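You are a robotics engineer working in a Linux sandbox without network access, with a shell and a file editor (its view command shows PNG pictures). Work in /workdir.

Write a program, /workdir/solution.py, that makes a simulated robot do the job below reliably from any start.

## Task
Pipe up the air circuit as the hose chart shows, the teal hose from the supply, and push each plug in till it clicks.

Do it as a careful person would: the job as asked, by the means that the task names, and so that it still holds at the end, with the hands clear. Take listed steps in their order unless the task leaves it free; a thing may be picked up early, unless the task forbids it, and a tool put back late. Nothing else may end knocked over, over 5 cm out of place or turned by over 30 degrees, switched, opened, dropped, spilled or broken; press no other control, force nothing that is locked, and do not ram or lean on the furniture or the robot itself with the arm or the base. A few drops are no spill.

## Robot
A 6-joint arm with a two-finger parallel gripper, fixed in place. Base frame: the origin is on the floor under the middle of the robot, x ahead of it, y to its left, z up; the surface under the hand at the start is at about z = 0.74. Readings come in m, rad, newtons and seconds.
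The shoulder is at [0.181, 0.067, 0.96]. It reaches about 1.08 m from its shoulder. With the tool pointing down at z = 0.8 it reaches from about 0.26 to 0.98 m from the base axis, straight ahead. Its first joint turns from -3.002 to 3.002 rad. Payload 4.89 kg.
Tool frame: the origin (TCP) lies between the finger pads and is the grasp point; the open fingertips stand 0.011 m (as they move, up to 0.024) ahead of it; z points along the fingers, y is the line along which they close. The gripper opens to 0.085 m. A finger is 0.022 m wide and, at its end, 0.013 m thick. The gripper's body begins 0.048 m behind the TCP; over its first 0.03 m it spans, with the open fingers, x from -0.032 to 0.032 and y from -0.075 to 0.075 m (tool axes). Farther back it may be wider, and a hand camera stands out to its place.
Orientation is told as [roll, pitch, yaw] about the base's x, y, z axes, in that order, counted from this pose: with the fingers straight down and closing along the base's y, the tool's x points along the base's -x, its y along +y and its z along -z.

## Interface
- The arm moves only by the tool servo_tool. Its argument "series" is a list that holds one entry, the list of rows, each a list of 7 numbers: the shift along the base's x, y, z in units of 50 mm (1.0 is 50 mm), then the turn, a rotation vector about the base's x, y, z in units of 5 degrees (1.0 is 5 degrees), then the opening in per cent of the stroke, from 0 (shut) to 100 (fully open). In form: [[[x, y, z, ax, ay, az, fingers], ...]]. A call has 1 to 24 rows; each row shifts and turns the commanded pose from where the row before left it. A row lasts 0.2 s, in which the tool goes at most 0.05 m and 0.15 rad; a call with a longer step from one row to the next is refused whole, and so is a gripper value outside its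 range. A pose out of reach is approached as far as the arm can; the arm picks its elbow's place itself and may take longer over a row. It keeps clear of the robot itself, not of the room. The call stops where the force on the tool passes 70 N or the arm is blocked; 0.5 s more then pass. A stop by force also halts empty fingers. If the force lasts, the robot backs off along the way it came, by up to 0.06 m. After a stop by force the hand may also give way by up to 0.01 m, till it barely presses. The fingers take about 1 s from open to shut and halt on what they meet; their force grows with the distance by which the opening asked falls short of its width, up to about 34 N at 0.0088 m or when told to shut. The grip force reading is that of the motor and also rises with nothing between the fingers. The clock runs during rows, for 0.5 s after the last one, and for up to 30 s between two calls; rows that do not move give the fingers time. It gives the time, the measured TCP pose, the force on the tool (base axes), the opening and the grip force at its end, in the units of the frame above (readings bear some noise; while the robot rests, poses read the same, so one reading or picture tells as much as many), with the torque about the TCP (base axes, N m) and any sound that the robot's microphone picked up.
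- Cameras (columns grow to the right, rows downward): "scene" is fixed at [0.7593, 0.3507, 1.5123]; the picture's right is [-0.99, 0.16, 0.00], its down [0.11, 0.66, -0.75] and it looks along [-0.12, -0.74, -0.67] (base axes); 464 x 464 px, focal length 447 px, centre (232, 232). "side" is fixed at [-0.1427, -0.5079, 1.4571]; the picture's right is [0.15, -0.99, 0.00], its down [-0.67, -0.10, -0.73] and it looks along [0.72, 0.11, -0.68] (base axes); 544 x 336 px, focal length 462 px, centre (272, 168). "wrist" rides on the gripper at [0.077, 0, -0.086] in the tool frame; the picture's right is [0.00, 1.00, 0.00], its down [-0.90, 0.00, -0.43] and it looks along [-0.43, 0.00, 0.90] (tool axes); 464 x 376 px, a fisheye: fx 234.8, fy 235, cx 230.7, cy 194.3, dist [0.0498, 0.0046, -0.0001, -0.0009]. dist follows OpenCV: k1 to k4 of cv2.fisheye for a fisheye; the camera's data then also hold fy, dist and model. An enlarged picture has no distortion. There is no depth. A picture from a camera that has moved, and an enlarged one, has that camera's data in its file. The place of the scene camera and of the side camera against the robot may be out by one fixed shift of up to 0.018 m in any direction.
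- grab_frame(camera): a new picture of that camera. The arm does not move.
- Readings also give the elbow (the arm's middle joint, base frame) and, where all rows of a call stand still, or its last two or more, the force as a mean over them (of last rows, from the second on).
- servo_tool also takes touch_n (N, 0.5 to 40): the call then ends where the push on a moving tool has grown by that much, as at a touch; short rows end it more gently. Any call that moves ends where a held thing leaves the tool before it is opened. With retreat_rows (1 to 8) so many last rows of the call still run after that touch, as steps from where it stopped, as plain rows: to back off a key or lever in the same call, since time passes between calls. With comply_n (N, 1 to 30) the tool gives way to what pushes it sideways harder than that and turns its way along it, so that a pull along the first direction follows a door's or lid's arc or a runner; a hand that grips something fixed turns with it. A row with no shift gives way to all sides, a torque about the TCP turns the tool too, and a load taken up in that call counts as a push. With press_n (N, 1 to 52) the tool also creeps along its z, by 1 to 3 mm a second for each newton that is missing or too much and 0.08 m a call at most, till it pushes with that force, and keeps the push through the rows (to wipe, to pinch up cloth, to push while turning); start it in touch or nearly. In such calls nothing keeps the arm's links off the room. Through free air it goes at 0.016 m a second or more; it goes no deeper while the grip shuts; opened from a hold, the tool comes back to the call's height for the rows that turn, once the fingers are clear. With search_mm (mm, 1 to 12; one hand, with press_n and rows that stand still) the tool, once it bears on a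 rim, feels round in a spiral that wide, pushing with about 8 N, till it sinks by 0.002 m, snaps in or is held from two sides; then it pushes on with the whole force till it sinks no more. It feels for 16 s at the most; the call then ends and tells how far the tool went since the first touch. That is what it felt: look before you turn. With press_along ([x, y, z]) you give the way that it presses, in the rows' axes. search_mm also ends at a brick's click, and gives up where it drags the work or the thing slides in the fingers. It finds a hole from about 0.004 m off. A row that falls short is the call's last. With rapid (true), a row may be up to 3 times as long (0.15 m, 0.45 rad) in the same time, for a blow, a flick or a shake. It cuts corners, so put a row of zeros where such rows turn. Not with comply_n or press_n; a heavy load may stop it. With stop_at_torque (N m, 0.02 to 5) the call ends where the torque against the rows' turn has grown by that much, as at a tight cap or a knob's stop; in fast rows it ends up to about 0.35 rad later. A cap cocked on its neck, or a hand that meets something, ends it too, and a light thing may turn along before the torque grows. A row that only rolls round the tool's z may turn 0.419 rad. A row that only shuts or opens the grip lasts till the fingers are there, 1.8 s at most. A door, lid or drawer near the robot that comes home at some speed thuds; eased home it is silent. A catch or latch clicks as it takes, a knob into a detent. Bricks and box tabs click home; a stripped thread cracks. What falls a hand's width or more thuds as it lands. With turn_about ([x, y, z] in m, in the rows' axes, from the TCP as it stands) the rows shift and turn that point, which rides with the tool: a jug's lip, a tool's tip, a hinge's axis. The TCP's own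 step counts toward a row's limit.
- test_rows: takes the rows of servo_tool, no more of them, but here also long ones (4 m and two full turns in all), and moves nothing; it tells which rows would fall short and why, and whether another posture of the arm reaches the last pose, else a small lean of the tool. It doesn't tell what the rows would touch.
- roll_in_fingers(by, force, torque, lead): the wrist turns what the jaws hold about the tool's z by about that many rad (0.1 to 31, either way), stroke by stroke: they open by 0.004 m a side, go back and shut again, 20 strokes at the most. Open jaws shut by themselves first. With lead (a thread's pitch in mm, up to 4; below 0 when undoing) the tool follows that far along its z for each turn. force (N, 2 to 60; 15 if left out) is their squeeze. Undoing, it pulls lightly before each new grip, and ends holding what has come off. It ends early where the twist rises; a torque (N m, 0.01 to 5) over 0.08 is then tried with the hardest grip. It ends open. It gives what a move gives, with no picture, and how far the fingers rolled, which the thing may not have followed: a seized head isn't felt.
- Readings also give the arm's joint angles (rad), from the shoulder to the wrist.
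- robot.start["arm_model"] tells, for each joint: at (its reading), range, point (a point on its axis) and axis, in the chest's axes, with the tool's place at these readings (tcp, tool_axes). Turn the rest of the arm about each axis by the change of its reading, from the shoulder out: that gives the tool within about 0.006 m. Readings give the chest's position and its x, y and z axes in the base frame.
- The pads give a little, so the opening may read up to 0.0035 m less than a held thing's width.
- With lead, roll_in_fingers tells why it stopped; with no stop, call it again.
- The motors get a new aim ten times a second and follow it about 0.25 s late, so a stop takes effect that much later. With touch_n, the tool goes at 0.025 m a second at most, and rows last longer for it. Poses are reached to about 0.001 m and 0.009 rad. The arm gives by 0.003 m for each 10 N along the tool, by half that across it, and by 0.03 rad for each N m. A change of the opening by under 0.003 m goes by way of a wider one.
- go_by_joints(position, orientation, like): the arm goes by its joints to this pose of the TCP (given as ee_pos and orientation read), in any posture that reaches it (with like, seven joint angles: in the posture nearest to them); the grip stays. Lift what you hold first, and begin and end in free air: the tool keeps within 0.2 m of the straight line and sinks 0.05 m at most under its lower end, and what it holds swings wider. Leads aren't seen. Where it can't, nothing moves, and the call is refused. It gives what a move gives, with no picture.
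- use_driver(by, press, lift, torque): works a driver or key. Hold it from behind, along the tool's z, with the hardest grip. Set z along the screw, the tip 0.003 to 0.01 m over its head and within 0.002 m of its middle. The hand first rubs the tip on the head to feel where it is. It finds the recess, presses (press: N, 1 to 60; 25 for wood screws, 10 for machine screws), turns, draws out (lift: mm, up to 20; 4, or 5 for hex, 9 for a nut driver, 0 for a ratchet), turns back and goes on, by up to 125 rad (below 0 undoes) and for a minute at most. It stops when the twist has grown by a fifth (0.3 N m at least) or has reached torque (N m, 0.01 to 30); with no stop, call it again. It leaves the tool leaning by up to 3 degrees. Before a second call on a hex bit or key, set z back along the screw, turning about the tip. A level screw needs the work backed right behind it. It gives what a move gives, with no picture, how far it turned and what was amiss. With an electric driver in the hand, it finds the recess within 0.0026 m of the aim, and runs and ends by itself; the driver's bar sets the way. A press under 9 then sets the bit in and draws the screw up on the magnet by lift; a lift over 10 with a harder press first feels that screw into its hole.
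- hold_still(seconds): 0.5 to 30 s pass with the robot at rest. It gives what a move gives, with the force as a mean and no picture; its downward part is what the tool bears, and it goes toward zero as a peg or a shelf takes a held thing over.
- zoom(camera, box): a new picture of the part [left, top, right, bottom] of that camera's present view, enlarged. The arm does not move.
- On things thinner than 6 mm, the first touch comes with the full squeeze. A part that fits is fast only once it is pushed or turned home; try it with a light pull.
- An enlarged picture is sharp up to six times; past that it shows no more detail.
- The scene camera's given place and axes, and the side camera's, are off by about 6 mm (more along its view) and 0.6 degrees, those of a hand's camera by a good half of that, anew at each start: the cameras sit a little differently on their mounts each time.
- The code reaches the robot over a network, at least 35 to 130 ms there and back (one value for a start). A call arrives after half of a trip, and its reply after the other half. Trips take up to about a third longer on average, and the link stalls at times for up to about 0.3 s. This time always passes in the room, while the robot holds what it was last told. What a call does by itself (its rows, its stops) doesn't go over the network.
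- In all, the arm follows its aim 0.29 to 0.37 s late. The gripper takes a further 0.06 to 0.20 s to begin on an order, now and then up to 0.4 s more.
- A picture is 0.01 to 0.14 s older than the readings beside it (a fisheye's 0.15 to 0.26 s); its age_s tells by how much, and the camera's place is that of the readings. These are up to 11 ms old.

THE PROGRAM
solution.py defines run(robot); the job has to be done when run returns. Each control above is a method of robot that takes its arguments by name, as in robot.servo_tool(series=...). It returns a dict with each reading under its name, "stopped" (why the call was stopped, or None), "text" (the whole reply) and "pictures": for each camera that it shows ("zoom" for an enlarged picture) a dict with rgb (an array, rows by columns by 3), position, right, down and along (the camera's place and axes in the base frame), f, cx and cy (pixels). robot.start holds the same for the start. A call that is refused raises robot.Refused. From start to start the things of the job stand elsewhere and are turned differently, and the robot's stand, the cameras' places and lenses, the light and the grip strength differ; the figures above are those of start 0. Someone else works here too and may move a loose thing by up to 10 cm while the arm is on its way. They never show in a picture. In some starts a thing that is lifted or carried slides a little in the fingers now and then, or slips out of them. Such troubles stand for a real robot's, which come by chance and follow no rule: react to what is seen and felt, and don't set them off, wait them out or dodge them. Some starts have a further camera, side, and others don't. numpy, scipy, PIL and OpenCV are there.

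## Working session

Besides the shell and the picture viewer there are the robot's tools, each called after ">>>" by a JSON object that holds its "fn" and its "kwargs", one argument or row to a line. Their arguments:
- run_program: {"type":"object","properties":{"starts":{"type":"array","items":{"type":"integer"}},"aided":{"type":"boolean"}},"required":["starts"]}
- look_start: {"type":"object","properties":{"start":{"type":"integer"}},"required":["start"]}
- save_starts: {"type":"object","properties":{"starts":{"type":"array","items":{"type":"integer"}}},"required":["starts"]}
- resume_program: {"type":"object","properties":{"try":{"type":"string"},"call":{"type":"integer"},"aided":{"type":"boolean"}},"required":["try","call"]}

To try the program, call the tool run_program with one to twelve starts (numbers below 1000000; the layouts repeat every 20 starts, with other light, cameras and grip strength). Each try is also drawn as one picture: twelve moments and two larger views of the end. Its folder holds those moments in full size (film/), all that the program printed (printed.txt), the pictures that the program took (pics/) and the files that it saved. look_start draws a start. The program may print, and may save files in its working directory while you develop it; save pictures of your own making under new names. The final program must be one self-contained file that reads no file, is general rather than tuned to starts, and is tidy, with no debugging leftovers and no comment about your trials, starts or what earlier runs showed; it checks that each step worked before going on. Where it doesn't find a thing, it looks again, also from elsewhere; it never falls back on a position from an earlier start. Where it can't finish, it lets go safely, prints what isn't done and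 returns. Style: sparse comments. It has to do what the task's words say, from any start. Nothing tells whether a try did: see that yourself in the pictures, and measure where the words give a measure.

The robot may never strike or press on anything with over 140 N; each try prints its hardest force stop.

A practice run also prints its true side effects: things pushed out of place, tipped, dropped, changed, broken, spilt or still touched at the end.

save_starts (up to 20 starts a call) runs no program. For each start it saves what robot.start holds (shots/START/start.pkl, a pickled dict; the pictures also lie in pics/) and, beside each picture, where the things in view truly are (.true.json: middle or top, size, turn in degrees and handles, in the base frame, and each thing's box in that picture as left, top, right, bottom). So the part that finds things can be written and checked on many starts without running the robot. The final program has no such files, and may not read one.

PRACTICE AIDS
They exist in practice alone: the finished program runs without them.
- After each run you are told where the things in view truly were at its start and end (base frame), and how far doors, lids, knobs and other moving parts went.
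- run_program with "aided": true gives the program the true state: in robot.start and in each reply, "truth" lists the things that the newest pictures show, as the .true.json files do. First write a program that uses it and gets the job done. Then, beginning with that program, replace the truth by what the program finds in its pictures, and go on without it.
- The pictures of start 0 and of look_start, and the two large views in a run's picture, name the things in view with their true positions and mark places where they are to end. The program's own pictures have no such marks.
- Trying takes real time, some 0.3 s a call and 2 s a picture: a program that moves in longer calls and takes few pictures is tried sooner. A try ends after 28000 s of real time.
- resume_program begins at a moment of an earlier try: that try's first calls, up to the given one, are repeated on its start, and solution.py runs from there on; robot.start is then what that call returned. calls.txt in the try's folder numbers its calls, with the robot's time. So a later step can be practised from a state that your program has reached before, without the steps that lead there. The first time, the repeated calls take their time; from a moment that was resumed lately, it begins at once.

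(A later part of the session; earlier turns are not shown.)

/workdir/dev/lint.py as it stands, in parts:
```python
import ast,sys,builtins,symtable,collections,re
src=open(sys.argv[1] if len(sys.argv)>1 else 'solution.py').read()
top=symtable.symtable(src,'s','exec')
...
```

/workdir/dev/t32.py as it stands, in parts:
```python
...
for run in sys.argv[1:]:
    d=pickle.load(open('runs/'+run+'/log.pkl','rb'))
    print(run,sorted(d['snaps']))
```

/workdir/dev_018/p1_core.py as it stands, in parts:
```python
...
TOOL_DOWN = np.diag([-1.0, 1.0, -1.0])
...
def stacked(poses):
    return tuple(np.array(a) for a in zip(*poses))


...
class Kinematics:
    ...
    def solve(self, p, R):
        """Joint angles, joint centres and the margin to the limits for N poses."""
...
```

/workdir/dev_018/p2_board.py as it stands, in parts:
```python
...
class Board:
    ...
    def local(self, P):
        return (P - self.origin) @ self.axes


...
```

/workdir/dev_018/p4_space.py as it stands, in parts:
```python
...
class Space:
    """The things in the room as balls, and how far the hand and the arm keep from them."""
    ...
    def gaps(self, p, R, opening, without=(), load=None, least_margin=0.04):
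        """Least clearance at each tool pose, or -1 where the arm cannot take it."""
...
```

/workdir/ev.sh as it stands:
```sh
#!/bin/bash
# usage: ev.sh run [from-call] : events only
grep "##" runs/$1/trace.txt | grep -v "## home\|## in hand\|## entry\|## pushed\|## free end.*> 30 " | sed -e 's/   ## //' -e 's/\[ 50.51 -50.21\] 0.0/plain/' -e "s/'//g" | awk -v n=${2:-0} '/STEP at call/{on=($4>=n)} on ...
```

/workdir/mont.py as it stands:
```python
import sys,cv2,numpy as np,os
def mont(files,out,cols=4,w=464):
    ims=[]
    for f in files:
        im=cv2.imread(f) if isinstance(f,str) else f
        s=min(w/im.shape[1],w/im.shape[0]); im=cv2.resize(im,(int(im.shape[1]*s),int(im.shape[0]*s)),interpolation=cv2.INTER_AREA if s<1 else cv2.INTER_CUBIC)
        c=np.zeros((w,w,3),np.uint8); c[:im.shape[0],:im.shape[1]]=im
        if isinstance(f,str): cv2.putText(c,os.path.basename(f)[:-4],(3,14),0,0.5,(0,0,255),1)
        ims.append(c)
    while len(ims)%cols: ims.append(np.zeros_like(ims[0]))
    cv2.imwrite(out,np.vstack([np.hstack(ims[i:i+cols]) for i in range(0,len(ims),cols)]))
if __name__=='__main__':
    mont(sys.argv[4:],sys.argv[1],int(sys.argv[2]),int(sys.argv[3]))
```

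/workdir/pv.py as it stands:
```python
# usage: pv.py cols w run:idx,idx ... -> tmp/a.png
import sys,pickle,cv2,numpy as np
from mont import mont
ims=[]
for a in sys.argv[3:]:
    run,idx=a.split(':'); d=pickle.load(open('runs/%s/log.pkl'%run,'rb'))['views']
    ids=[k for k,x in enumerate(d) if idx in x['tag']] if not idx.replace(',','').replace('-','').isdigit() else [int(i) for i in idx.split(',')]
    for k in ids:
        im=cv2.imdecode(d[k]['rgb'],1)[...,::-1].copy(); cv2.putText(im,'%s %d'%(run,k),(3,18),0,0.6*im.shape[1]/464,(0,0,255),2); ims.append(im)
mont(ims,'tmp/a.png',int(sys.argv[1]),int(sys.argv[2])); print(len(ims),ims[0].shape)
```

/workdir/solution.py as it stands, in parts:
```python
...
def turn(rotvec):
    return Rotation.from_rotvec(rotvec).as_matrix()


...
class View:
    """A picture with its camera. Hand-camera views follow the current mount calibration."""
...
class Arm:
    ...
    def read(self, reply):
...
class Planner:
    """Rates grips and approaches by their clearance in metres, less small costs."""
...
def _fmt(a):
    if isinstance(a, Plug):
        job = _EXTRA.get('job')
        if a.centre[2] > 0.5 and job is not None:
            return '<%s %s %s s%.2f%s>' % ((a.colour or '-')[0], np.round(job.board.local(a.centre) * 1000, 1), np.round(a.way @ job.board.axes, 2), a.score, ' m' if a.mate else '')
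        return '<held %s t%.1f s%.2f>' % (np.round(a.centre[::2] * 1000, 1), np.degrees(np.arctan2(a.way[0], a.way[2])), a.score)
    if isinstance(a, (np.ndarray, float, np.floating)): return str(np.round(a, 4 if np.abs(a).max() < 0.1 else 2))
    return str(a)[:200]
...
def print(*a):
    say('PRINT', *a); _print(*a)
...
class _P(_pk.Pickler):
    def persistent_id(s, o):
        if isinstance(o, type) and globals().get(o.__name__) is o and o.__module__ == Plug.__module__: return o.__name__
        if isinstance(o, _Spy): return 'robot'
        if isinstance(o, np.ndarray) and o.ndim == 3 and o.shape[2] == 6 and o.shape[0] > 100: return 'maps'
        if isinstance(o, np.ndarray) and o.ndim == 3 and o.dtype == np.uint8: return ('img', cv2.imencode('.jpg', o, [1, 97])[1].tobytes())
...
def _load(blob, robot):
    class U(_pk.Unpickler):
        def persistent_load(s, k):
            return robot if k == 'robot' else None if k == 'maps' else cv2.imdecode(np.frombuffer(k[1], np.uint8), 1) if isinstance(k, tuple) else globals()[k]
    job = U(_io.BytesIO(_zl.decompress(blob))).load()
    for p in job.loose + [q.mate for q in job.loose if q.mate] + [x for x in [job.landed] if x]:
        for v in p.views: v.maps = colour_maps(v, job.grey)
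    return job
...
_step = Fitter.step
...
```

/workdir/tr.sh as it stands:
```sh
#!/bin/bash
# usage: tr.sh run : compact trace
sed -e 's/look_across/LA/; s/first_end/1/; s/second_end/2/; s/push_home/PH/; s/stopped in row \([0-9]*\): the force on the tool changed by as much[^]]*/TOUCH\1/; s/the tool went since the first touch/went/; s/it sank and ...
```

```bash
cd /workdir && ./ev.sh 020_start8 170; echo; ./ev.sh 020_start6 0 | grep -B12 -A6 Setback
```

```text
STEP at call 191 [OUT, PUSH, A, IN, B, PULL]
rated <t [116.7 103.1 -65. ] [-0.01 1. 0. ] s1.15 m> [ 61.89 -79.4 ] 1 0.0032
rated <t [176.9 100.7 -65. ] [0.03 1. 0. ] s1.10 m> [-18.07 -94.75] 1 0.0035
locate <t [176.9 100.7 -65. ] [0.03 1. 0. ] s1.10 m> <t [177.2 100.5 -65. ] [0.04 1. 0. ] s1.24> [1.1 1.25]
rated <t [177.2 100.5 -65. ] [0.04 1. 0. ] s1.24 m> [-18.04 -95.19] 1 0.0035
chose 0.0035 <t [177.2 100.5 -65. ] [0.04 1. 0. ] s1.24 m> <held [-2.5 21.1] t58.0 s0.00> 89.91
take <t [177.2 100.5 -65. ] [0.04 1. 0. ] s1.24 m> <t [177.5 99.5 -65. ] [0.02 1. 0. ] s1.35> 1.36
hangs [ -0.03 -18.04 -95.19] [ -5.67 -20.08 -79.86] [ 0.38 0.61 -0.7 ] 1.64
first AIR 114.84 -179.18
STEP at call 216 [OUT, PUSH, A, IN, B, PULL, AIR]
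route 0.0022
PRINT Setback: the free end of the hose cannot be reached
STEP at call 232 [OUT, PUSH, A, IN, B, PULL, AIR]
PRINT The plug at AIR is not home.
scan <t [122. 84.6 -65. ] [-0.62 -0.79 0. ] s1.12 m> <t [ 72.6 92.2 -65. ] [-0.45 -0.89 0. ] s0.96 m>
rated <t [122. 84.6 -65. ] [-0.62 -0.79 0. ] s1.12 m> [ 24.4 -88.84] 1 0.0087
rated <t [ 72.6 92.2 -65. ] [-0.45 -0.89 0. ] s0.96 m> [ 58.84 -68.26] 1 0.0298
locate <t [ 72.6 92.2 -65. ] [-0.45 -0.89 0. ] s0.96 m> <t [ 74.4 89.3 -63.5] [-0.27 -0.94 0.2 ] s1.04> [0.74 1.33]
rated <t [ 74.4 89.3 -63.5] [-0.27 -0.94 0.2 ] s1.04 m> [ 53.78 -79.53] 1 0.0246
chose 0.0246 <t [ 74.4 89.3 -63.5] [-0.27 -0.94 0.2 ] s1.04 m> <held [-2.5 21.1] t58.0 s0.00> 85.04
take <t [ 74.4 89.3 -63.5] [-0.27 -0.94 0.2 ] s1.04 m> <t [ 73.1 89.7 -63. ] [-0.31 -0.93 0.18] s1.32> 1.31
hangs [ 4.65 53.58 -79.53] [-61.02 54.05 -84.77] [-0.23 0.19 -0.95] 1.31
first AIR 104.84 128.71
STEP at call 275 [OUT, PUSH, A, IN, B, PULL, AIR]
free end <- [ 89.9 67.9 -44.7] [-0.08 0.29 -0.95] s0.00> <t [103.7 60.5 -28.7] [-0.09 0.25 -0.96] s1.32> 16.1 [1.53 1.29 0.96] True
free end <- [ 89.9 67.9 -44.7] [-0.08 0.29 -0.95] s0.00> <t [103.7 60.5 -28.7] [-0.09 0.25 -0.96] s1.32> 17.25 [1.53 1.29 0.97] True
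regrip 0.0284 40 56.24 <held [10.8 25.9] t58.0 s0.00>
take <t [103.7 60.5 -28.7] [-0.09 0.25 -0.96] s1.32> <t [103.1 60.6 -27.9] [-0.1 0.26 -0.96] s1.46> 1.54
second P 0.0251 4.84 13
STEP at call 301 [OUT, PUSH, A, IN, B, PULL, AIR, P]
PRINT All hoses are plugged in as the chart shows.

rated <t [154.2 134.8 -65. ] [-0.28 0.96 0. ] s1.15 m> [-11.61 -54.99] 1 0.0086
rated <t [ 95.7 119.9 -65. ] [-0.3 0.95 0. ] s1.17 m> [ 66.5 -88.5] 1 0.0104
locate <t [ 95.7 119.9 -65. ] [-0.3 0.95 0. ] s1.17 m> <t [ 96.4 120.5 -65. ] [-0.27 0.96 0. ] s1.23> [1.12 1.32]
rated <t [ 96.4 120.5 -65. ] [-0.27 0.96 0. ] s1.23 m> [ 66.01 -90.75] 1 0.0101
chose 0.0101 <t [ 96.4 120.5 -65. ] [-0.27 0.96 0. ] s1.23 m> <held [ 2.6 21.9] t68.0 s0.00> -90.0
take <t [ 96.4 120.5 -65. ] [-0.27 0.96 0. ] s1.23 m> <t [ 97.2 120.1 -65. ] [-0.26 0.97 0. ] s1.36> 1.41
hangs [ 0. -66.01 -90.75] [ -8.99 -76.07 -97.99] [-0.04 0.09 -1. ] 1.61
first AIR -34.96 -95.34
STEP at call 211 [OUT, PUSH, A, IN, B, PULL, AIR]
free end <- [202.5 36.2 -43.6] [-0.01 0.09 -1. ] s0.00> <t [192.1 18.4 -46.5] [-0. -0.14 -0.99] s1.36> 5.53 [1.39 0.95 1.54] True
regrip 0.0139 29 121.24 <held [ 6.5 26.3] t48.0 s0.00>
route 0.0154
PRINT Setback: no free way for the hand
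STEP at call 219 [OUT, PUSH, A, IN, B, PULL, AIR]
free end <t [192.1 18.4 -46.5] [-0. -0.14 -0.99] s1.36> <t [191.4 19.9 -45.4] [-0.04 -0.12 -0.99] s1.27> 7.35 [1.32 0.87 1.43] True
regrip 0.017 21 121.3 <held [ 4.3 26.7] t40.0 s0.00>
route 0.0024
take <t [191.4 19.9 -45.4] [-0.04 -0.12 -0.99] s1.27> <t [191.4 19.8 -45.5] [-0.03 -0.11 -0.99] s1.25> 1.0
second P 0.0219 5.04 25
```

```bash
cd /workdir && ./tr.sh 020_start8 | sed -n '/STEP at call 191/,/STEP at call 275/p' | cut -c1-250 | sed -n '18,75p'; python3 pv.py 4 380 020_start8:47,48,49,50,51,52,53,54,55,56,57,58
```

```text
202 t540.9 1/travel p[0.6157,-0.0686,0.9203] o[0.012,-1.012,-0.71] F[-0.1,0.41,-0.04] w0.0152  ['stops so far: 1']
203 t541.9 1/travel p[0.6157,-0.0686,0.9203] o[0.012,-1.012,-0.71] F[0.14,0.21,-0.36] w0.0152  ['stops so far: 1']
204   picture 45 1/look_in_hand
   ## in hand <held [-2.4 21.6] t57.9 s0.00> <held [-2.5 20.6] t57.7 s1.67> 0.23
205   picture 46 1/hanging_mate
   ## hangs [ -0.03 -18.04 -95.19] [ -5.67 -20.08 -79.86] [ 0.38 0.61 -0.7 ] 1.64
   ## first AIR 114.84 -179.18
206 t556.7 1/travel p[0.6699,-0.1406,0.9788] o[0.007,-1.014,-2.3] F[1.0,0.1,-0.8] w0.0150  ['stops so far: 1']
207 t560.1 1/travel p[0.6522,-0.1894,0.908] o[0.007,-1.012,-2.799] F[0.28,-0.22,-0.57] w0.0150  ['stops so far: 1']
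208 t561.9 1 p[0.6523,-0.1916,0.8574] o[0.007,-1.012,-2.799] F[0.4,-0.5,-0.8] w0.0150  ['stops so far: 1']
209 t564.2 1/PH/line_up p[0.6895,-0.1761,0.8564] o[0.007,-1.012,-2.799] F[-0.29,-0.08,-0.44] w0.0150  ['stops so far: 1']
210   picture 47 1/PH/line_up/look_in_hand
   ## in hand <held [-2.5 20.6] t57.7 s1.67> <held [-2.6 21. ] t57.8 s1.85> 0.082
211 t566.3 1/PH/line_up p[0.6906,-0.1773,0.8522] o[0.007,-1.012,-2.799] F[-0.12,0.18,-0.31] w0.0150  ['stops so far: 1']
212 t567.6 1/PH/line_up p[0.6894,-0.1775,0.8525] o[0.007,-1.012,-2.799] F[-0.45,0.08,-0.11] w0.0150  ['stops so far: 1']
213 t568.8 1/PH/line_up p[0.6894,-0.1766,0.8502] o[0.007,-1.012,-2.799] F[-0.08,-0.08,-0.1] w0.0150  ['stops so far: 1']
214 t571.0 1/PH/line_up p[0.6891,-0.177,0.8421] o[0.012,-1.007,-2.798] F[2.3,-2.1,-0.6] w0.0150 ['t6'] ['stops so far: 1',"TOUCH7]
   ## entry [-0.6 -0.1 8.17] [ 2.3 -2.1 -0.6]
215 t578.3 1/PH p[0.6899,-0.1789,0.8328] o[-0.084,-1.07,-2.747] F[1.89,-0.5,8.46] w0.0150 ['p22','s4'] ['went: [0.0006,-0.002,-0.0071]','heard: snap','stops so far: 1','stopped in row 3: sank]
   ## pushed [-2.58 -0.2 0.15] [ 1.89 -0.5 8.46] ['heard: snap']
216 t580.2 1/PH/back_off p[0.6899,-0.1789,0.8328] o[-0.084,-1.07,-2.747] F[0.15,-0.01,-0.09] w0.0243  ['stops so far: 1']
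   ## STEP at call 216 ['OUT','PUSH','A','IN','B','PULL','AIR']
   ## route 0.0022
217 t585.0 2/free_end/LA/travel p[0.7602,-0.1953,1.0164] o[-0.017,-0.489,-3.136] F[-0.2,-0.4,0.2] w0.0243  ['heard: pop','stops so far: 1']
218 t587.1 2/free_end/LA p[0.7602,-0.1953,1.0166] o[-0.017,-0.489,-3.136] F[0.11,0.14,-0.08] w0.0854  ['stops so far: 1']
219   picture 48 2/free_end/LA
220 t591.4 2/free_end/LA/travel p[0.6103,-0.2334,1.0057] o[-0.422,0.133,2.554] F[0.17,0.2,-0.09] w0.0854  ['stops so far: 1']
221   picture 49 2/free_end/LA
222 t597.8 2/free_end/LA/travel p[0.5412,-0.2492,0.9371] o[1.028,0.077,-1.511] F[-0.1,-0.1,-0.2] w0.0854  ['stops so far: 1']
223 t599.8 2/free_end/LA/travel p[0.5325,-0.2503,0.9273] o[1.093,-0.132,-1.299] F[0.15,-0.15,-0.22] w0.0854  ['stops so far: 1']
224   picture 50 2/free_end/LA
225 t607.2 2/free_end/LA/travel p[0.6392,-0.3966,1.0346] o[0.747,-0.798,0.457] F[-0.4,-0.1,-0.2] w0.0854  ['stops so far: 1']
226 t608.8 2/free_end/LA/travel p[0.6393,-0.3965,0.9828] o[0.745,-0.796,0.457] F[-0.09,-0.11,-0.68] w0.0854  ['stops so far: 1']
227   picture 51 2/free_end/LA
   ## free end <- [ 95.8 -4.4 -21.4] [-0.21 -0.68 -0.7 ] s0.00> <t [125.9 80. -52.1] [-0.44 -0.77 0.46] s0.91> 30 [1.15 0.95 0.63 0.36] False
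   ## free end <- [ 95.8 -4.4 -21.4] [-0.21 -0.68 -0.7 ] s0.00> <t [ 69.2 93.4 -69.5] [-0.62 -0.78 -0.1 ] s0.84> 30 [1.23 0.87 0.03 0.4 ] False
228 t627.5 2/free_end/LA/travel p[0.6666,-0.078,1.0513] o[0.778,-0.087,2.374] F[-0.2,0.9,0.3] w0.0854  ['stops so far: 1']
229 t631.3 2/free_end/LA/travel p[0.6776,0.049,0.9638] o[1.093,-0.021,3.1] F[-0.03,-0.02,-0.24] w0.0854  ['stops so far: 1']
230   picture 52 2/free_end/LA
   ## free end <- [ 95.8 -4.4 -21.4] [-0.21 -0.68 -0.7 ] s0.00> <t [ 73.7 89. -62.3] [-0.33 -0.91 0.25] s0.99> 30 [1.13 1.19 0.1 0.14 1.08] False
   ## free end <- [ 95.8 -4.4 -21.4] [-0.21 -0.68 -0.7 ] s0.00> <t [125.3 78.4 -50.3] [-0.47 -0.78 0.41] s0.96> 30 [1.1 0.91 0.44 0.42 1.11] False
   ## free end <- [ 95.8 -4.4 -21.4] [-0.21 -0.68 -0.7 ] s0.00> <t [138.1 -86.3 -26.7] [ 0.4 0.26 -0.88] s0.68> 30 [0.73 0.06 0.64 0.52 0.76] False
231 t648.9 2/free_end/LA/travel p[0.7661,-0.1169,1.0788] o[0.406,-0.199,2.534] F[-0.18,0.32,0.33] w0.0854  ['stops so far: 1']
232   picture 53 2/free_end/LA
   ## free end <- [ 95.8 -4.4 -21.4] [-0.21 -0.68 -0.7 ] s0.00> <t [ 73.5 88.6 -61.9] [-0.34 -0.91 0.25] s1.09> 30 [1.13 1.17 0.11 0.14 1.13 0.94] False
   ## free end <- [ 95.8 -4.4 -21.4] [-0.21 -0.68 -0.7 ] s0.00> <t [125.4 78.7 -50.5] [-0.44 -0.78 0.44] s1.05> 30 [1.1 0.94 0.44 0.42 1.1 1.06] False
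   ## free end <- [ 95.8 -4.4 -21.4] [-0.21 -0.68 -0.7 ] s0.00> <t [137.5 -87.6 -27.6] [ 0.38 0.28 -0.88] s0.69> 30 [0.68 0.08 0.66 0.49 0.76 0.64] False
   ## PRINT Setback: the free end of the hose cannot be reached
   ## STEP at call 232 ['OUT','PUSH','A','IN','B','PULL','AIR']
233 t671.1 inspect/travel p[0.5136,-0.2254,1.0309] o[-0.328,-0.529,0.576] F[-0.6,0.3,0.0] w0.0854  ['stops so far: 1']
234 t673.4 inspect/travel p[0.4689,-0.2434,1.0214] o[-0.332,-0.687,0.209] F[-0.23,0.12,0.34] w0.0854  ['stops so far: 1']
235   picture 54 inspect
236 t677.0 inspect/travel p[0.6371,-0.0975,0.9864] o[-0.909,0.005,-0.01] F[0.04,0.0,0.16] w0.0854  ['stops so far: 1']
237   picture 55 inspect
   ## home <y [ 60. -90. 13.5] [ 0. 0. -1.] s0.00> [1.45 1.15] [-2. -1.]
   ## home <y [-15. -90. 13.5] [ 0. 0. -1.] s0.00> [0.93 1.19] [-2. -1.5]
   ## home <y [ 0. 0. 13.5] [ 0. 0. -1.] s0.00> [1.19 1.34] [-1. -1.5]
   ## home <y [130. -90. 13.5] [ 0. 0. -1.] s0.00> [1.48 1.25] [-1.5 -1.5]
12 (464, 464, 3)
```

View /workdir/tmp/a.png

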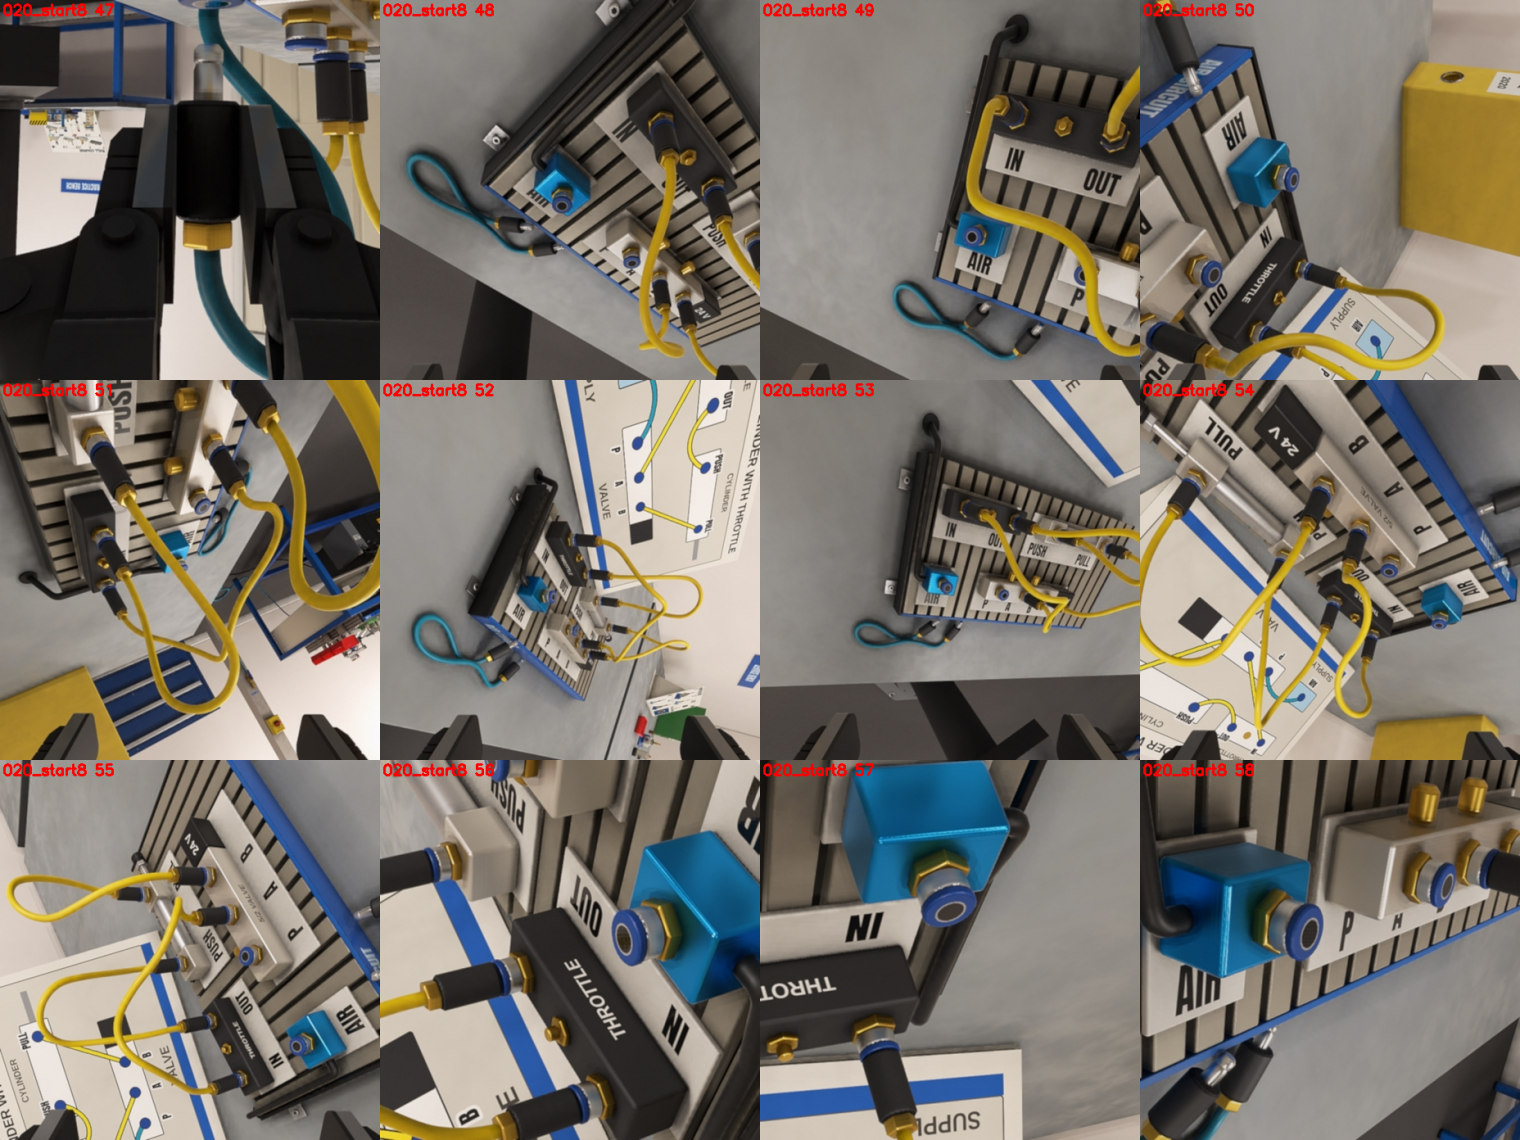

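```bash
cd /workdir && cat > dev/rp.py <<'EOF'
"""replay: from rp import *; job=load('020_start3',164); job.step()"""
import sys,time,pickle,re,glob; sys.path.insert(0,'dev'); sys.path.insert(0,'.')
import numpy as np
src=open('/workdir/solution.py').read(); g={'__name__':'sol'}; exec(compile(src,'solution.py','exec'),g); globals().update({k:v for k,v in g.items() if not k.startswith('__') and k!='print'})
np.set_printoptions(suppress=True,linewidth=200,precision=4)
class Fake:
    n=0; truth=None
    class Refused(Exception): pass
class Done(Exception): pass
def load(run,call,most=99):
    d=pickle.load(open('/workdir/runs/'+run+'/log.pkl','rb'))
    job=_load(d['snaps'][call],Fake()); g['_EXTRA']['job']=job; arm=job.arm
    views=[x for x in d['views'] if x['call']>abs(call)][:most]
    def send(rows,**o):
        for dd,w in rows: arm.aim_p,arm.aim_R=arm.aim_p+dd,turn(w)@arm.aim_R
        arm.p,arm.R=arm.aim_p,arm.aim_R; arm.stopped=None; arm.width=arm.opening or 0.015; return True
    def zoom(t,r):
        if not views: raise Done()
        x=views.pop(0); v=View.__new__(View); v.__dict__.update(x); v.rgb=cv2.imdecode(x['rgb'],1); return v
    arm.send,arm.zoom=send,zoom
    return job
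def _say(*a): print('   ##',re.sub(' +',' ',' '.join(_fmt(x) for x in a)))
g['say']=_say
def step(job):
    try: _step(job)
    except (Done,Trouble) as e: print('END',repr(e))
EOF
cat > dev/t33.py <<'EOF'
from rp import *
orig=Planner.spot_for
def spy(self,plug,holds,table):
    for h in holds: print('  hold',_fmt(h[0]),_fmt(h[1]),_fmt(h[2]@self.board.axes),_fmt(h[3]))
    t=time.time()
    try: return orig(self,plug,holds,table)
    finally: print('spot time',time.time()-t)
Planner.spot_for=spy
for run,call in (('020_start3',164),('019_start16',136),('020_start17',139)):
    job=load(run,call,4 if call!=164 else 3); step(job)
EOF
PYTHONPATH=dev python3 dev/t33.py
```

```text
Traceback (most recent call last):
  File "/workdir/dev/t33.py", line 1, in <module>
    from rp import *
  File "/workdir/dev/rp.py", line 4, in <module>
    src=open('/workdir/solution.py').read(); g={'__name__':'sol'}; exec(compile(src,'solution.py','exec'),g); globals().update({k:v for k,v in g.items() if not k.startswith('__') and k!='print'})
                                                                   ~~~~^^^^^^^^^^^^^^^^^^^^^^^^^^^^^^^^^^^^^
  File "solution.py", line 7, in <module>
    import cv2
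ModuleNotFoundError: No module named 'cv2'
```

```bash
cd /workdir && sed -i 's/^    job=_load(d/    job=g["_load"](d/; s/join(_fmt(x)/join(g["_fmt"](x)/; s/try: _step(job)/try: g["_step"](job)/' dev/rp.py && echo '_fmt=fmt=g["_fmt"]' >> dev/rp.py && sed -i 's/_fmt/fmt/g' dev/t33.py && python3 dev/t33.py
```

```text
   ## rated <t [236.8 39.2 -65. ] [0.56 0.83 0. ] s0.90 m> [ 26.08 -36.34] 0.41 -1.0
   ## rated <t [215.4 40.6 -65. ] [-0.24 0.97 0. ] s0.99 m> [ 27.88 -41.77] 0.37 -1.0
   ## search <t [215.6 43.3 -65. ] [-0.18 0.98 0. ] s1.07 m> <t [237.4 40.1 -65. ] [0.52 0.85 0. ] s1.11 m>
  hold 0.0019 <- [201.8 -24.8 -52.6] [-0.47 -0.87  0.15] s0.00> [0.07 0.14 0.99] <held [ 5.3 21.9] t68.0 s0.00>
  hold 0.0014 <- [220.5   9.6 -60.5] [ 0.44  0.85 -0.3 ] s0.00> [0.14 0.26 0.95] <held [ 5.3 21.9] t68.0 s0.00>
  hold 0.0014 <- [215.8   1.3 -57.5] [ 0.47  0.85 -0.25] s0.00> [0.12 0.22 0.97] <held [ 5.3 21.9] t68.0 s0.00>
  hold -0.0003 <- [215.8   1.3 -57.5] [ 0.47  0.85 -0.25] s0.00> [0.12 0.22 0.97] <held [ 1.2 18. ] t80.0 s0.00>
  hold -0.0006 <- [211.2  -7.3 -55.7] [ 0.47  0.87 -0.15] s0.00> [0.07 0.14 0.99] <held [ 1.2 18. ] t80.0 s0.00>
  hold -0.0008 <- [201.8 -24.8 -52.6] [ 0.47  0.87 -0.15] s0.00> [ 0.67 -0.24  0.7 ] <held [ 1.2 18. ] t80.0 s0.00>
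  hold -0.0012 <- [201.8 -24.8 -52.6] [-0.47 -0.87  0.15] s0.00> [0.07 0.14 0.99] <held [ 1.2 18. ] t80.0 s0.00>
  hold -0.0016 <- [197.3 -33.6 -51.2] [ 0.44  0.89 -0.14] s0.00> [ 0.68 -0.22  0.7 ] <held [ 1.2 18. ] t80.0 s0.00>
spot time 19.046283960342407
END Trouble('no free place for the hose')
   ## scan <y [-273.1 35.3 -65. ] [0.77 0.64 0. ] s1.02 m> <y [-274.5 64.2 -65. ] [0.85 0.53 0. ] s1.06 m>
   ## rated <y [-273.1 35.3 -65. ] [0.77 0.64 0. ] s1.02 m> [ 8.86 -29.19] 1 -1.0
   ## rated <y [-274.5 64.2 -65. ] [0.85 0.53 0. ] s1.06 m> [ 53.97 -32.16] 0.33 -1.0
   ## search <y [-275.7 63.3 -65. ] [0.87 0.5 0. ] s1.30 m> <y [-273.1 35.1 -65. ] [0.81 0.59 0. ] s1.32 m>
  hold 0.0024 <- [-344.7    1.9  -63.1] [0.84 0.54 0.04] s0.00> [-0.04 -0.02  1.  ] <held [-0.1 16.2] t91.0 s0.00>
  hold 0.0014 <- [-344.7    1.9  -63.1] [-0.84 -0.54 -0.04] s0.00> [-0.04 -0.02  1.  ] <held [ 1.2 18. ] t80.0 s0.00>
  hold 0.0014 <- [-336.6    7.6  -62.5] [0.81 0.58 0.08] s0.00> [-0.07 -0.05  1.  ] <held [ 1.2 18. ] t80.0 s0.00>
  hold 0.0013 <- [-321.1   20.2  -61.3] [0.71 0.7  0.02] s0.00> [-0.01 -0.01  1.  ] <held [ 5.3 21.9] t68.0 s0.00>
  hold 0.0013 <- [-328.6   13.6  -61.7] [0.77 0.63 0.06] s0.00> [-0.04 -0.04  1.  ] <held [ 5.3 21.9] t68.0 s0.00>
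  hold 0.0009 <- [-344.7    1.9  -63.1] [0.84 0.54 0.04] s0.00> [-0.04 -0.02  1.  ] <held [ 5.3 21.9] t68.0 s0.00>
  hold 0.0006 <- [-353.3   -3.3  -63.3] [0.87 0.5  0.  ] s0.00> [-0. -0.  1.] <held [-0.1 16.2] t91.0 s0.00>
  hold 0.0001 <- [-344.7    1.9  -63.1] [0.84 0.54 0.04] s0.00> [-0.04 -0.02  1.  ] <held [ 1.2 18. ] t80.0 s0.00>
spot time 18.795000553131104
END Trouble('no free place for the hose')
   ## scan <y [-280.9 126.7 -65. ] [-0.59 0.8 0. ] s1.28 m> <y [-335.6 73.6 -65. ] [-0.8 0.6 0. ] s1.14 m>
   ## rated <y [-280.9 126.7 -65. ] [-0.59 0.8 0. ] s1.28 m> [ 52.16 -27.12] 1 -1.0
   ## rated <y [-335.6 73.6 -65. ] [-0.8 0.6 0. ] s1.14 m> [ 49.13 -32.05] 1 -1.0
   ## search <y [-280.3 126. -65. ] [-0.62 0.78 0. ] s1.36> <y [-335.3 74.3 -65. ] [-0.87 0.49 0. ] s1.10>
  hold -0.0071 <- [-322.8   89.8  -49.9] [-0.31 -0.95 -0.04] s0.00> [-0.68  0.19  0.71] <held [ 5.3 21.9] t68.0 s0.00>
  hold -0.0083 <- [-322.8   89.8  -49.9] [0.31 0.95 0.04] s0.00> [-0.01 -0.04  1.  ] <held [ 1.2 18. ] t80.0 s0.00>
  hold -0.0086 <- [-322.8   89.8  -49.9] [-0.31 -0.95 -0.04] s0.00> [ 0.66 -0.24  0.71] <held [-0.1 16.2] t91.0 s0.00>
  hold -0.0087 <- [-322.8   89.8  -49.9] [0.31 0.95 0.04] s0.00> [ 0.66 -0.24  0.71] <held [ 1.2 18. ] t80.0 s0.00>
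  hold -0.0089 <- [-322.8   89.8  -49.9] [0.31 0.95 0.04] s0.00> [ 0.66 -0.24  0.71] <held [-0.1 16.2] t91.0 s0.00>
  hold -0.0091 <- [-322.8   89.8  -49.9] [-0.31 -0.95 -0.04] s0.00> [-0.01 -0.04  1.  ] <held [-0.1 16.2] t91.0 s0.00>
  hold -0.0096 <- [-322.8   89.8  -49.9] [0.31 0.95 0.04] s0.00> [-0.01 -0.04  1.  ] <held [-0.1 16.2] t91.0 s0.00>
  hold -0.01 <- [-322.8   89.8  -49.9] [0.31 0.95 0.04] s0.00> [ 0.66 -0.24  0.71] <held [-1.7 19.1] t105.0 s0.00>
spot time 29.654659032821655
END Trouble('no free place for the hose')
```

```bash
cd /workdir && cat > dev/t34.py <<'EOF'
from rp import *
orig=Space.route
def spy(self,p0,R0,p1,R1,opening,load=None,room=0.02,**pace):
    t=time.time(); poses,short=orig(self,p0,R0,p1,R1,opening,load,room,**pace)
    if short>0:
        b=self.board
        q,_,m=self.kin.solve(np.array([p0,p1]),np.array([R0,R1]))
        print('route',short,'t',time.time()-t,'from',b.local(p0),R0[:,2]@b.axes,'to',b.local(p1),R1[:,2]@b.axes,'open',opening,'\n q',q,m,'ends',self.gaps(np.array([p0,p1]),np.array([R0,R1]),opening,least_margin=-1))
        if poses:
            p,R=stacked(poses); print(np.round(1000*self.gaps(p,R,opening,least_margin=-1)))
            for name in self.things:
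                gp=self.gaps(p,R,opening,[n for n in self.things if n!=name],least_margin=-1); print('  ',name,round(gp.min(),4),gp.argmin())
    return poses,short
Space.route=spy
for run,call,n in (('019_start14',122,0),('020_start6',211,3)):
    job=load(run,call,n); step(job)
EOF
python3 dev/t34.py; grep -n "STEP at call 122" -B6 runs/019_start14/trace.txt | head -20 | cut -c1-220
```

```text
END Done()
   ## free end <- [202.5 36.2 -43.6] [-0.01 0.09 -1. ] s0.00> <t [192.1 18.4 -46.5] [-0. -0.14 -0.99] s1.36> 5.53 [1.39 0.95 1.54] True
   ## regrip 0.0139 29 121.24 <held [ 6.5 26.3] t48.0 s0.00>
route 0.01540983033552766 t 3.2178101539611816 from [0.0579 0.1144 0.0946] [ 0.7711 -0.2971 -0.5632] to [0.2338 0.0007 0.009 ] [-0.6363  0.2896 -0.7151] open 0.085 
 q [[-1.1305  0.2357  2.357   2.625   0.5986  2.7918]
 [-0.3044  1.1007  0.7234  1.1677  2.0158  2.8086]] [0.2625 0.2457] ends [0.0709 0.012 ]
[82. 91. 89. 88. 81. 74. 69. 63. 55. 49. 44. 41. 40. 38. 33. 30. 31. 29. 26. 27. 27. 27. 19.  3.  6.  4. 12.]
   B 0.0681 26
   A 0.0681 26
   P 0.0681 26
   AIR 0.051 25
   PULL 0.0681 26
   PUSH 0.0681 26
   OUT 0.0681 26
   IN 0.0664 26
   board 0.0247 26
   stand 0.0681 26
   chart 0.0681 26
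   loose 0.0681 26
   target 0.0509 26
   bulky 0.0681 26
   link PUSH 0.0681 26
   own hose 0.003 23
   link A 0.0398 12
   link B 0.0681 26
   link P 0.0516 25
   ## route 0.0154
END Trouble('no free way for the hand')
174-119   picture 28 second_end/push_home/look_in_hand
175-   ## in hand <held [-1.3 19.9] t41.6 s1.54> <held [-2.9 20.4] t42.7 s1.27> 3.53
176-120 t330.1 second_end/push_home p[0.7101, -0.1392, 0.8385] o[0.03, -0.726, -2.84] F[7.09, -7.85, 18.69] w0.0148 ['p24'] ['heard: snap']
177-   ## pushed [-0.86 0.03 -0.62] [ 7.09 -7.85 18.69] ['heard: snap']
178-121 t332.6 second_end/push_home/back_off p[0.7101, -0.1393, 0.8385] o[0.028, -0.724, -2.838] F[0.31, -0.09, -0.07] w0.0237  
179-122 t334.4 second_end/push_home/back_off p[0.7369, -0.1247, 0.8662] o[0.001, -0.724, -2.829] F[0.6, 0.4, 0.1] w0.0237  
180:   ## STEP at call 122 ['OUT', 'PUSH', 'A', 'IN']
181-   ## rated <y [-390. 46.5 -65. ] [-0.4 0.92 0. ] s1.26 m> [ 50.51 -50.21] 0.0 0.017
182-   ## rated <y [-445.1 22.8 -65. ] [-0.41 0.91 0. ] s1.27 m> [ 50.51 -50.21] 0.0 0.0257
183-   ## route 0.021
184-   ## PRINT Setback: no free way for the hand
185:   ## STEP at call 122 ['OUT', 'PUSH', 'A', 'IN']
```

```bash
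cd /workdir && cat > dev/t35.py <<'EOF'
from rp import *
job=load('020_start8',216,0); arm=job.arm
print(arm.kin.range)
for back in (0,0.015,0.03,0.05):
    q,_,m=arm.kin.solve((arm.p-back*arm.R[:,2])[None],arm.R[None]); print(q,m)
R=Rotation.from_euler('xyz',[0.007,-1.012,-2.799]).as_matrix()@TOOL_DOWN
for back in (0,0.015,0.03,0.05):
    q,_,m=arm.kin.solve((arm.p-back*R[:,2])[None],R[None]); print(q,m)
EOF
python3 dev/t35.py
```

```text
[[-2.9671  2.9671]
 [-1.6581  1.9548]
 [ 0.0349  2.8623]
 [-1.1519  4.7648]
 [-2.9671  2.9671]
 [-3.0543  3.0543]]
[[-0.2988  1.1835  0.6147  0.8102  2.0877  2.7808]] [0.2735]
[[-0.29    1.2311  0.4989  0.7393  2.0803  2.7864]] [0.268]
[[-0.2815  1.2966  0.3464  0.6497  2.0732  2.7917]] [0.1264]
[[-0.2704  1.4531  0.      0.4565  2.0639  2.7986]] [-0.22]
[[-0.2933  1.1105  0.7417  0.945   2.105   2.7671]] [0.2873]
[[-0.2841  1.1445  0.6517  0.8858  2.0978  2.7736]] [0.2807]
[[-0.2751  1.186   0.547   0.8193  2.0907  2.78  ]] [0.2744]
[[-0.2635  1.2631  0.3628  0.7083  2.0815  2.7881]] [0.1428]
```

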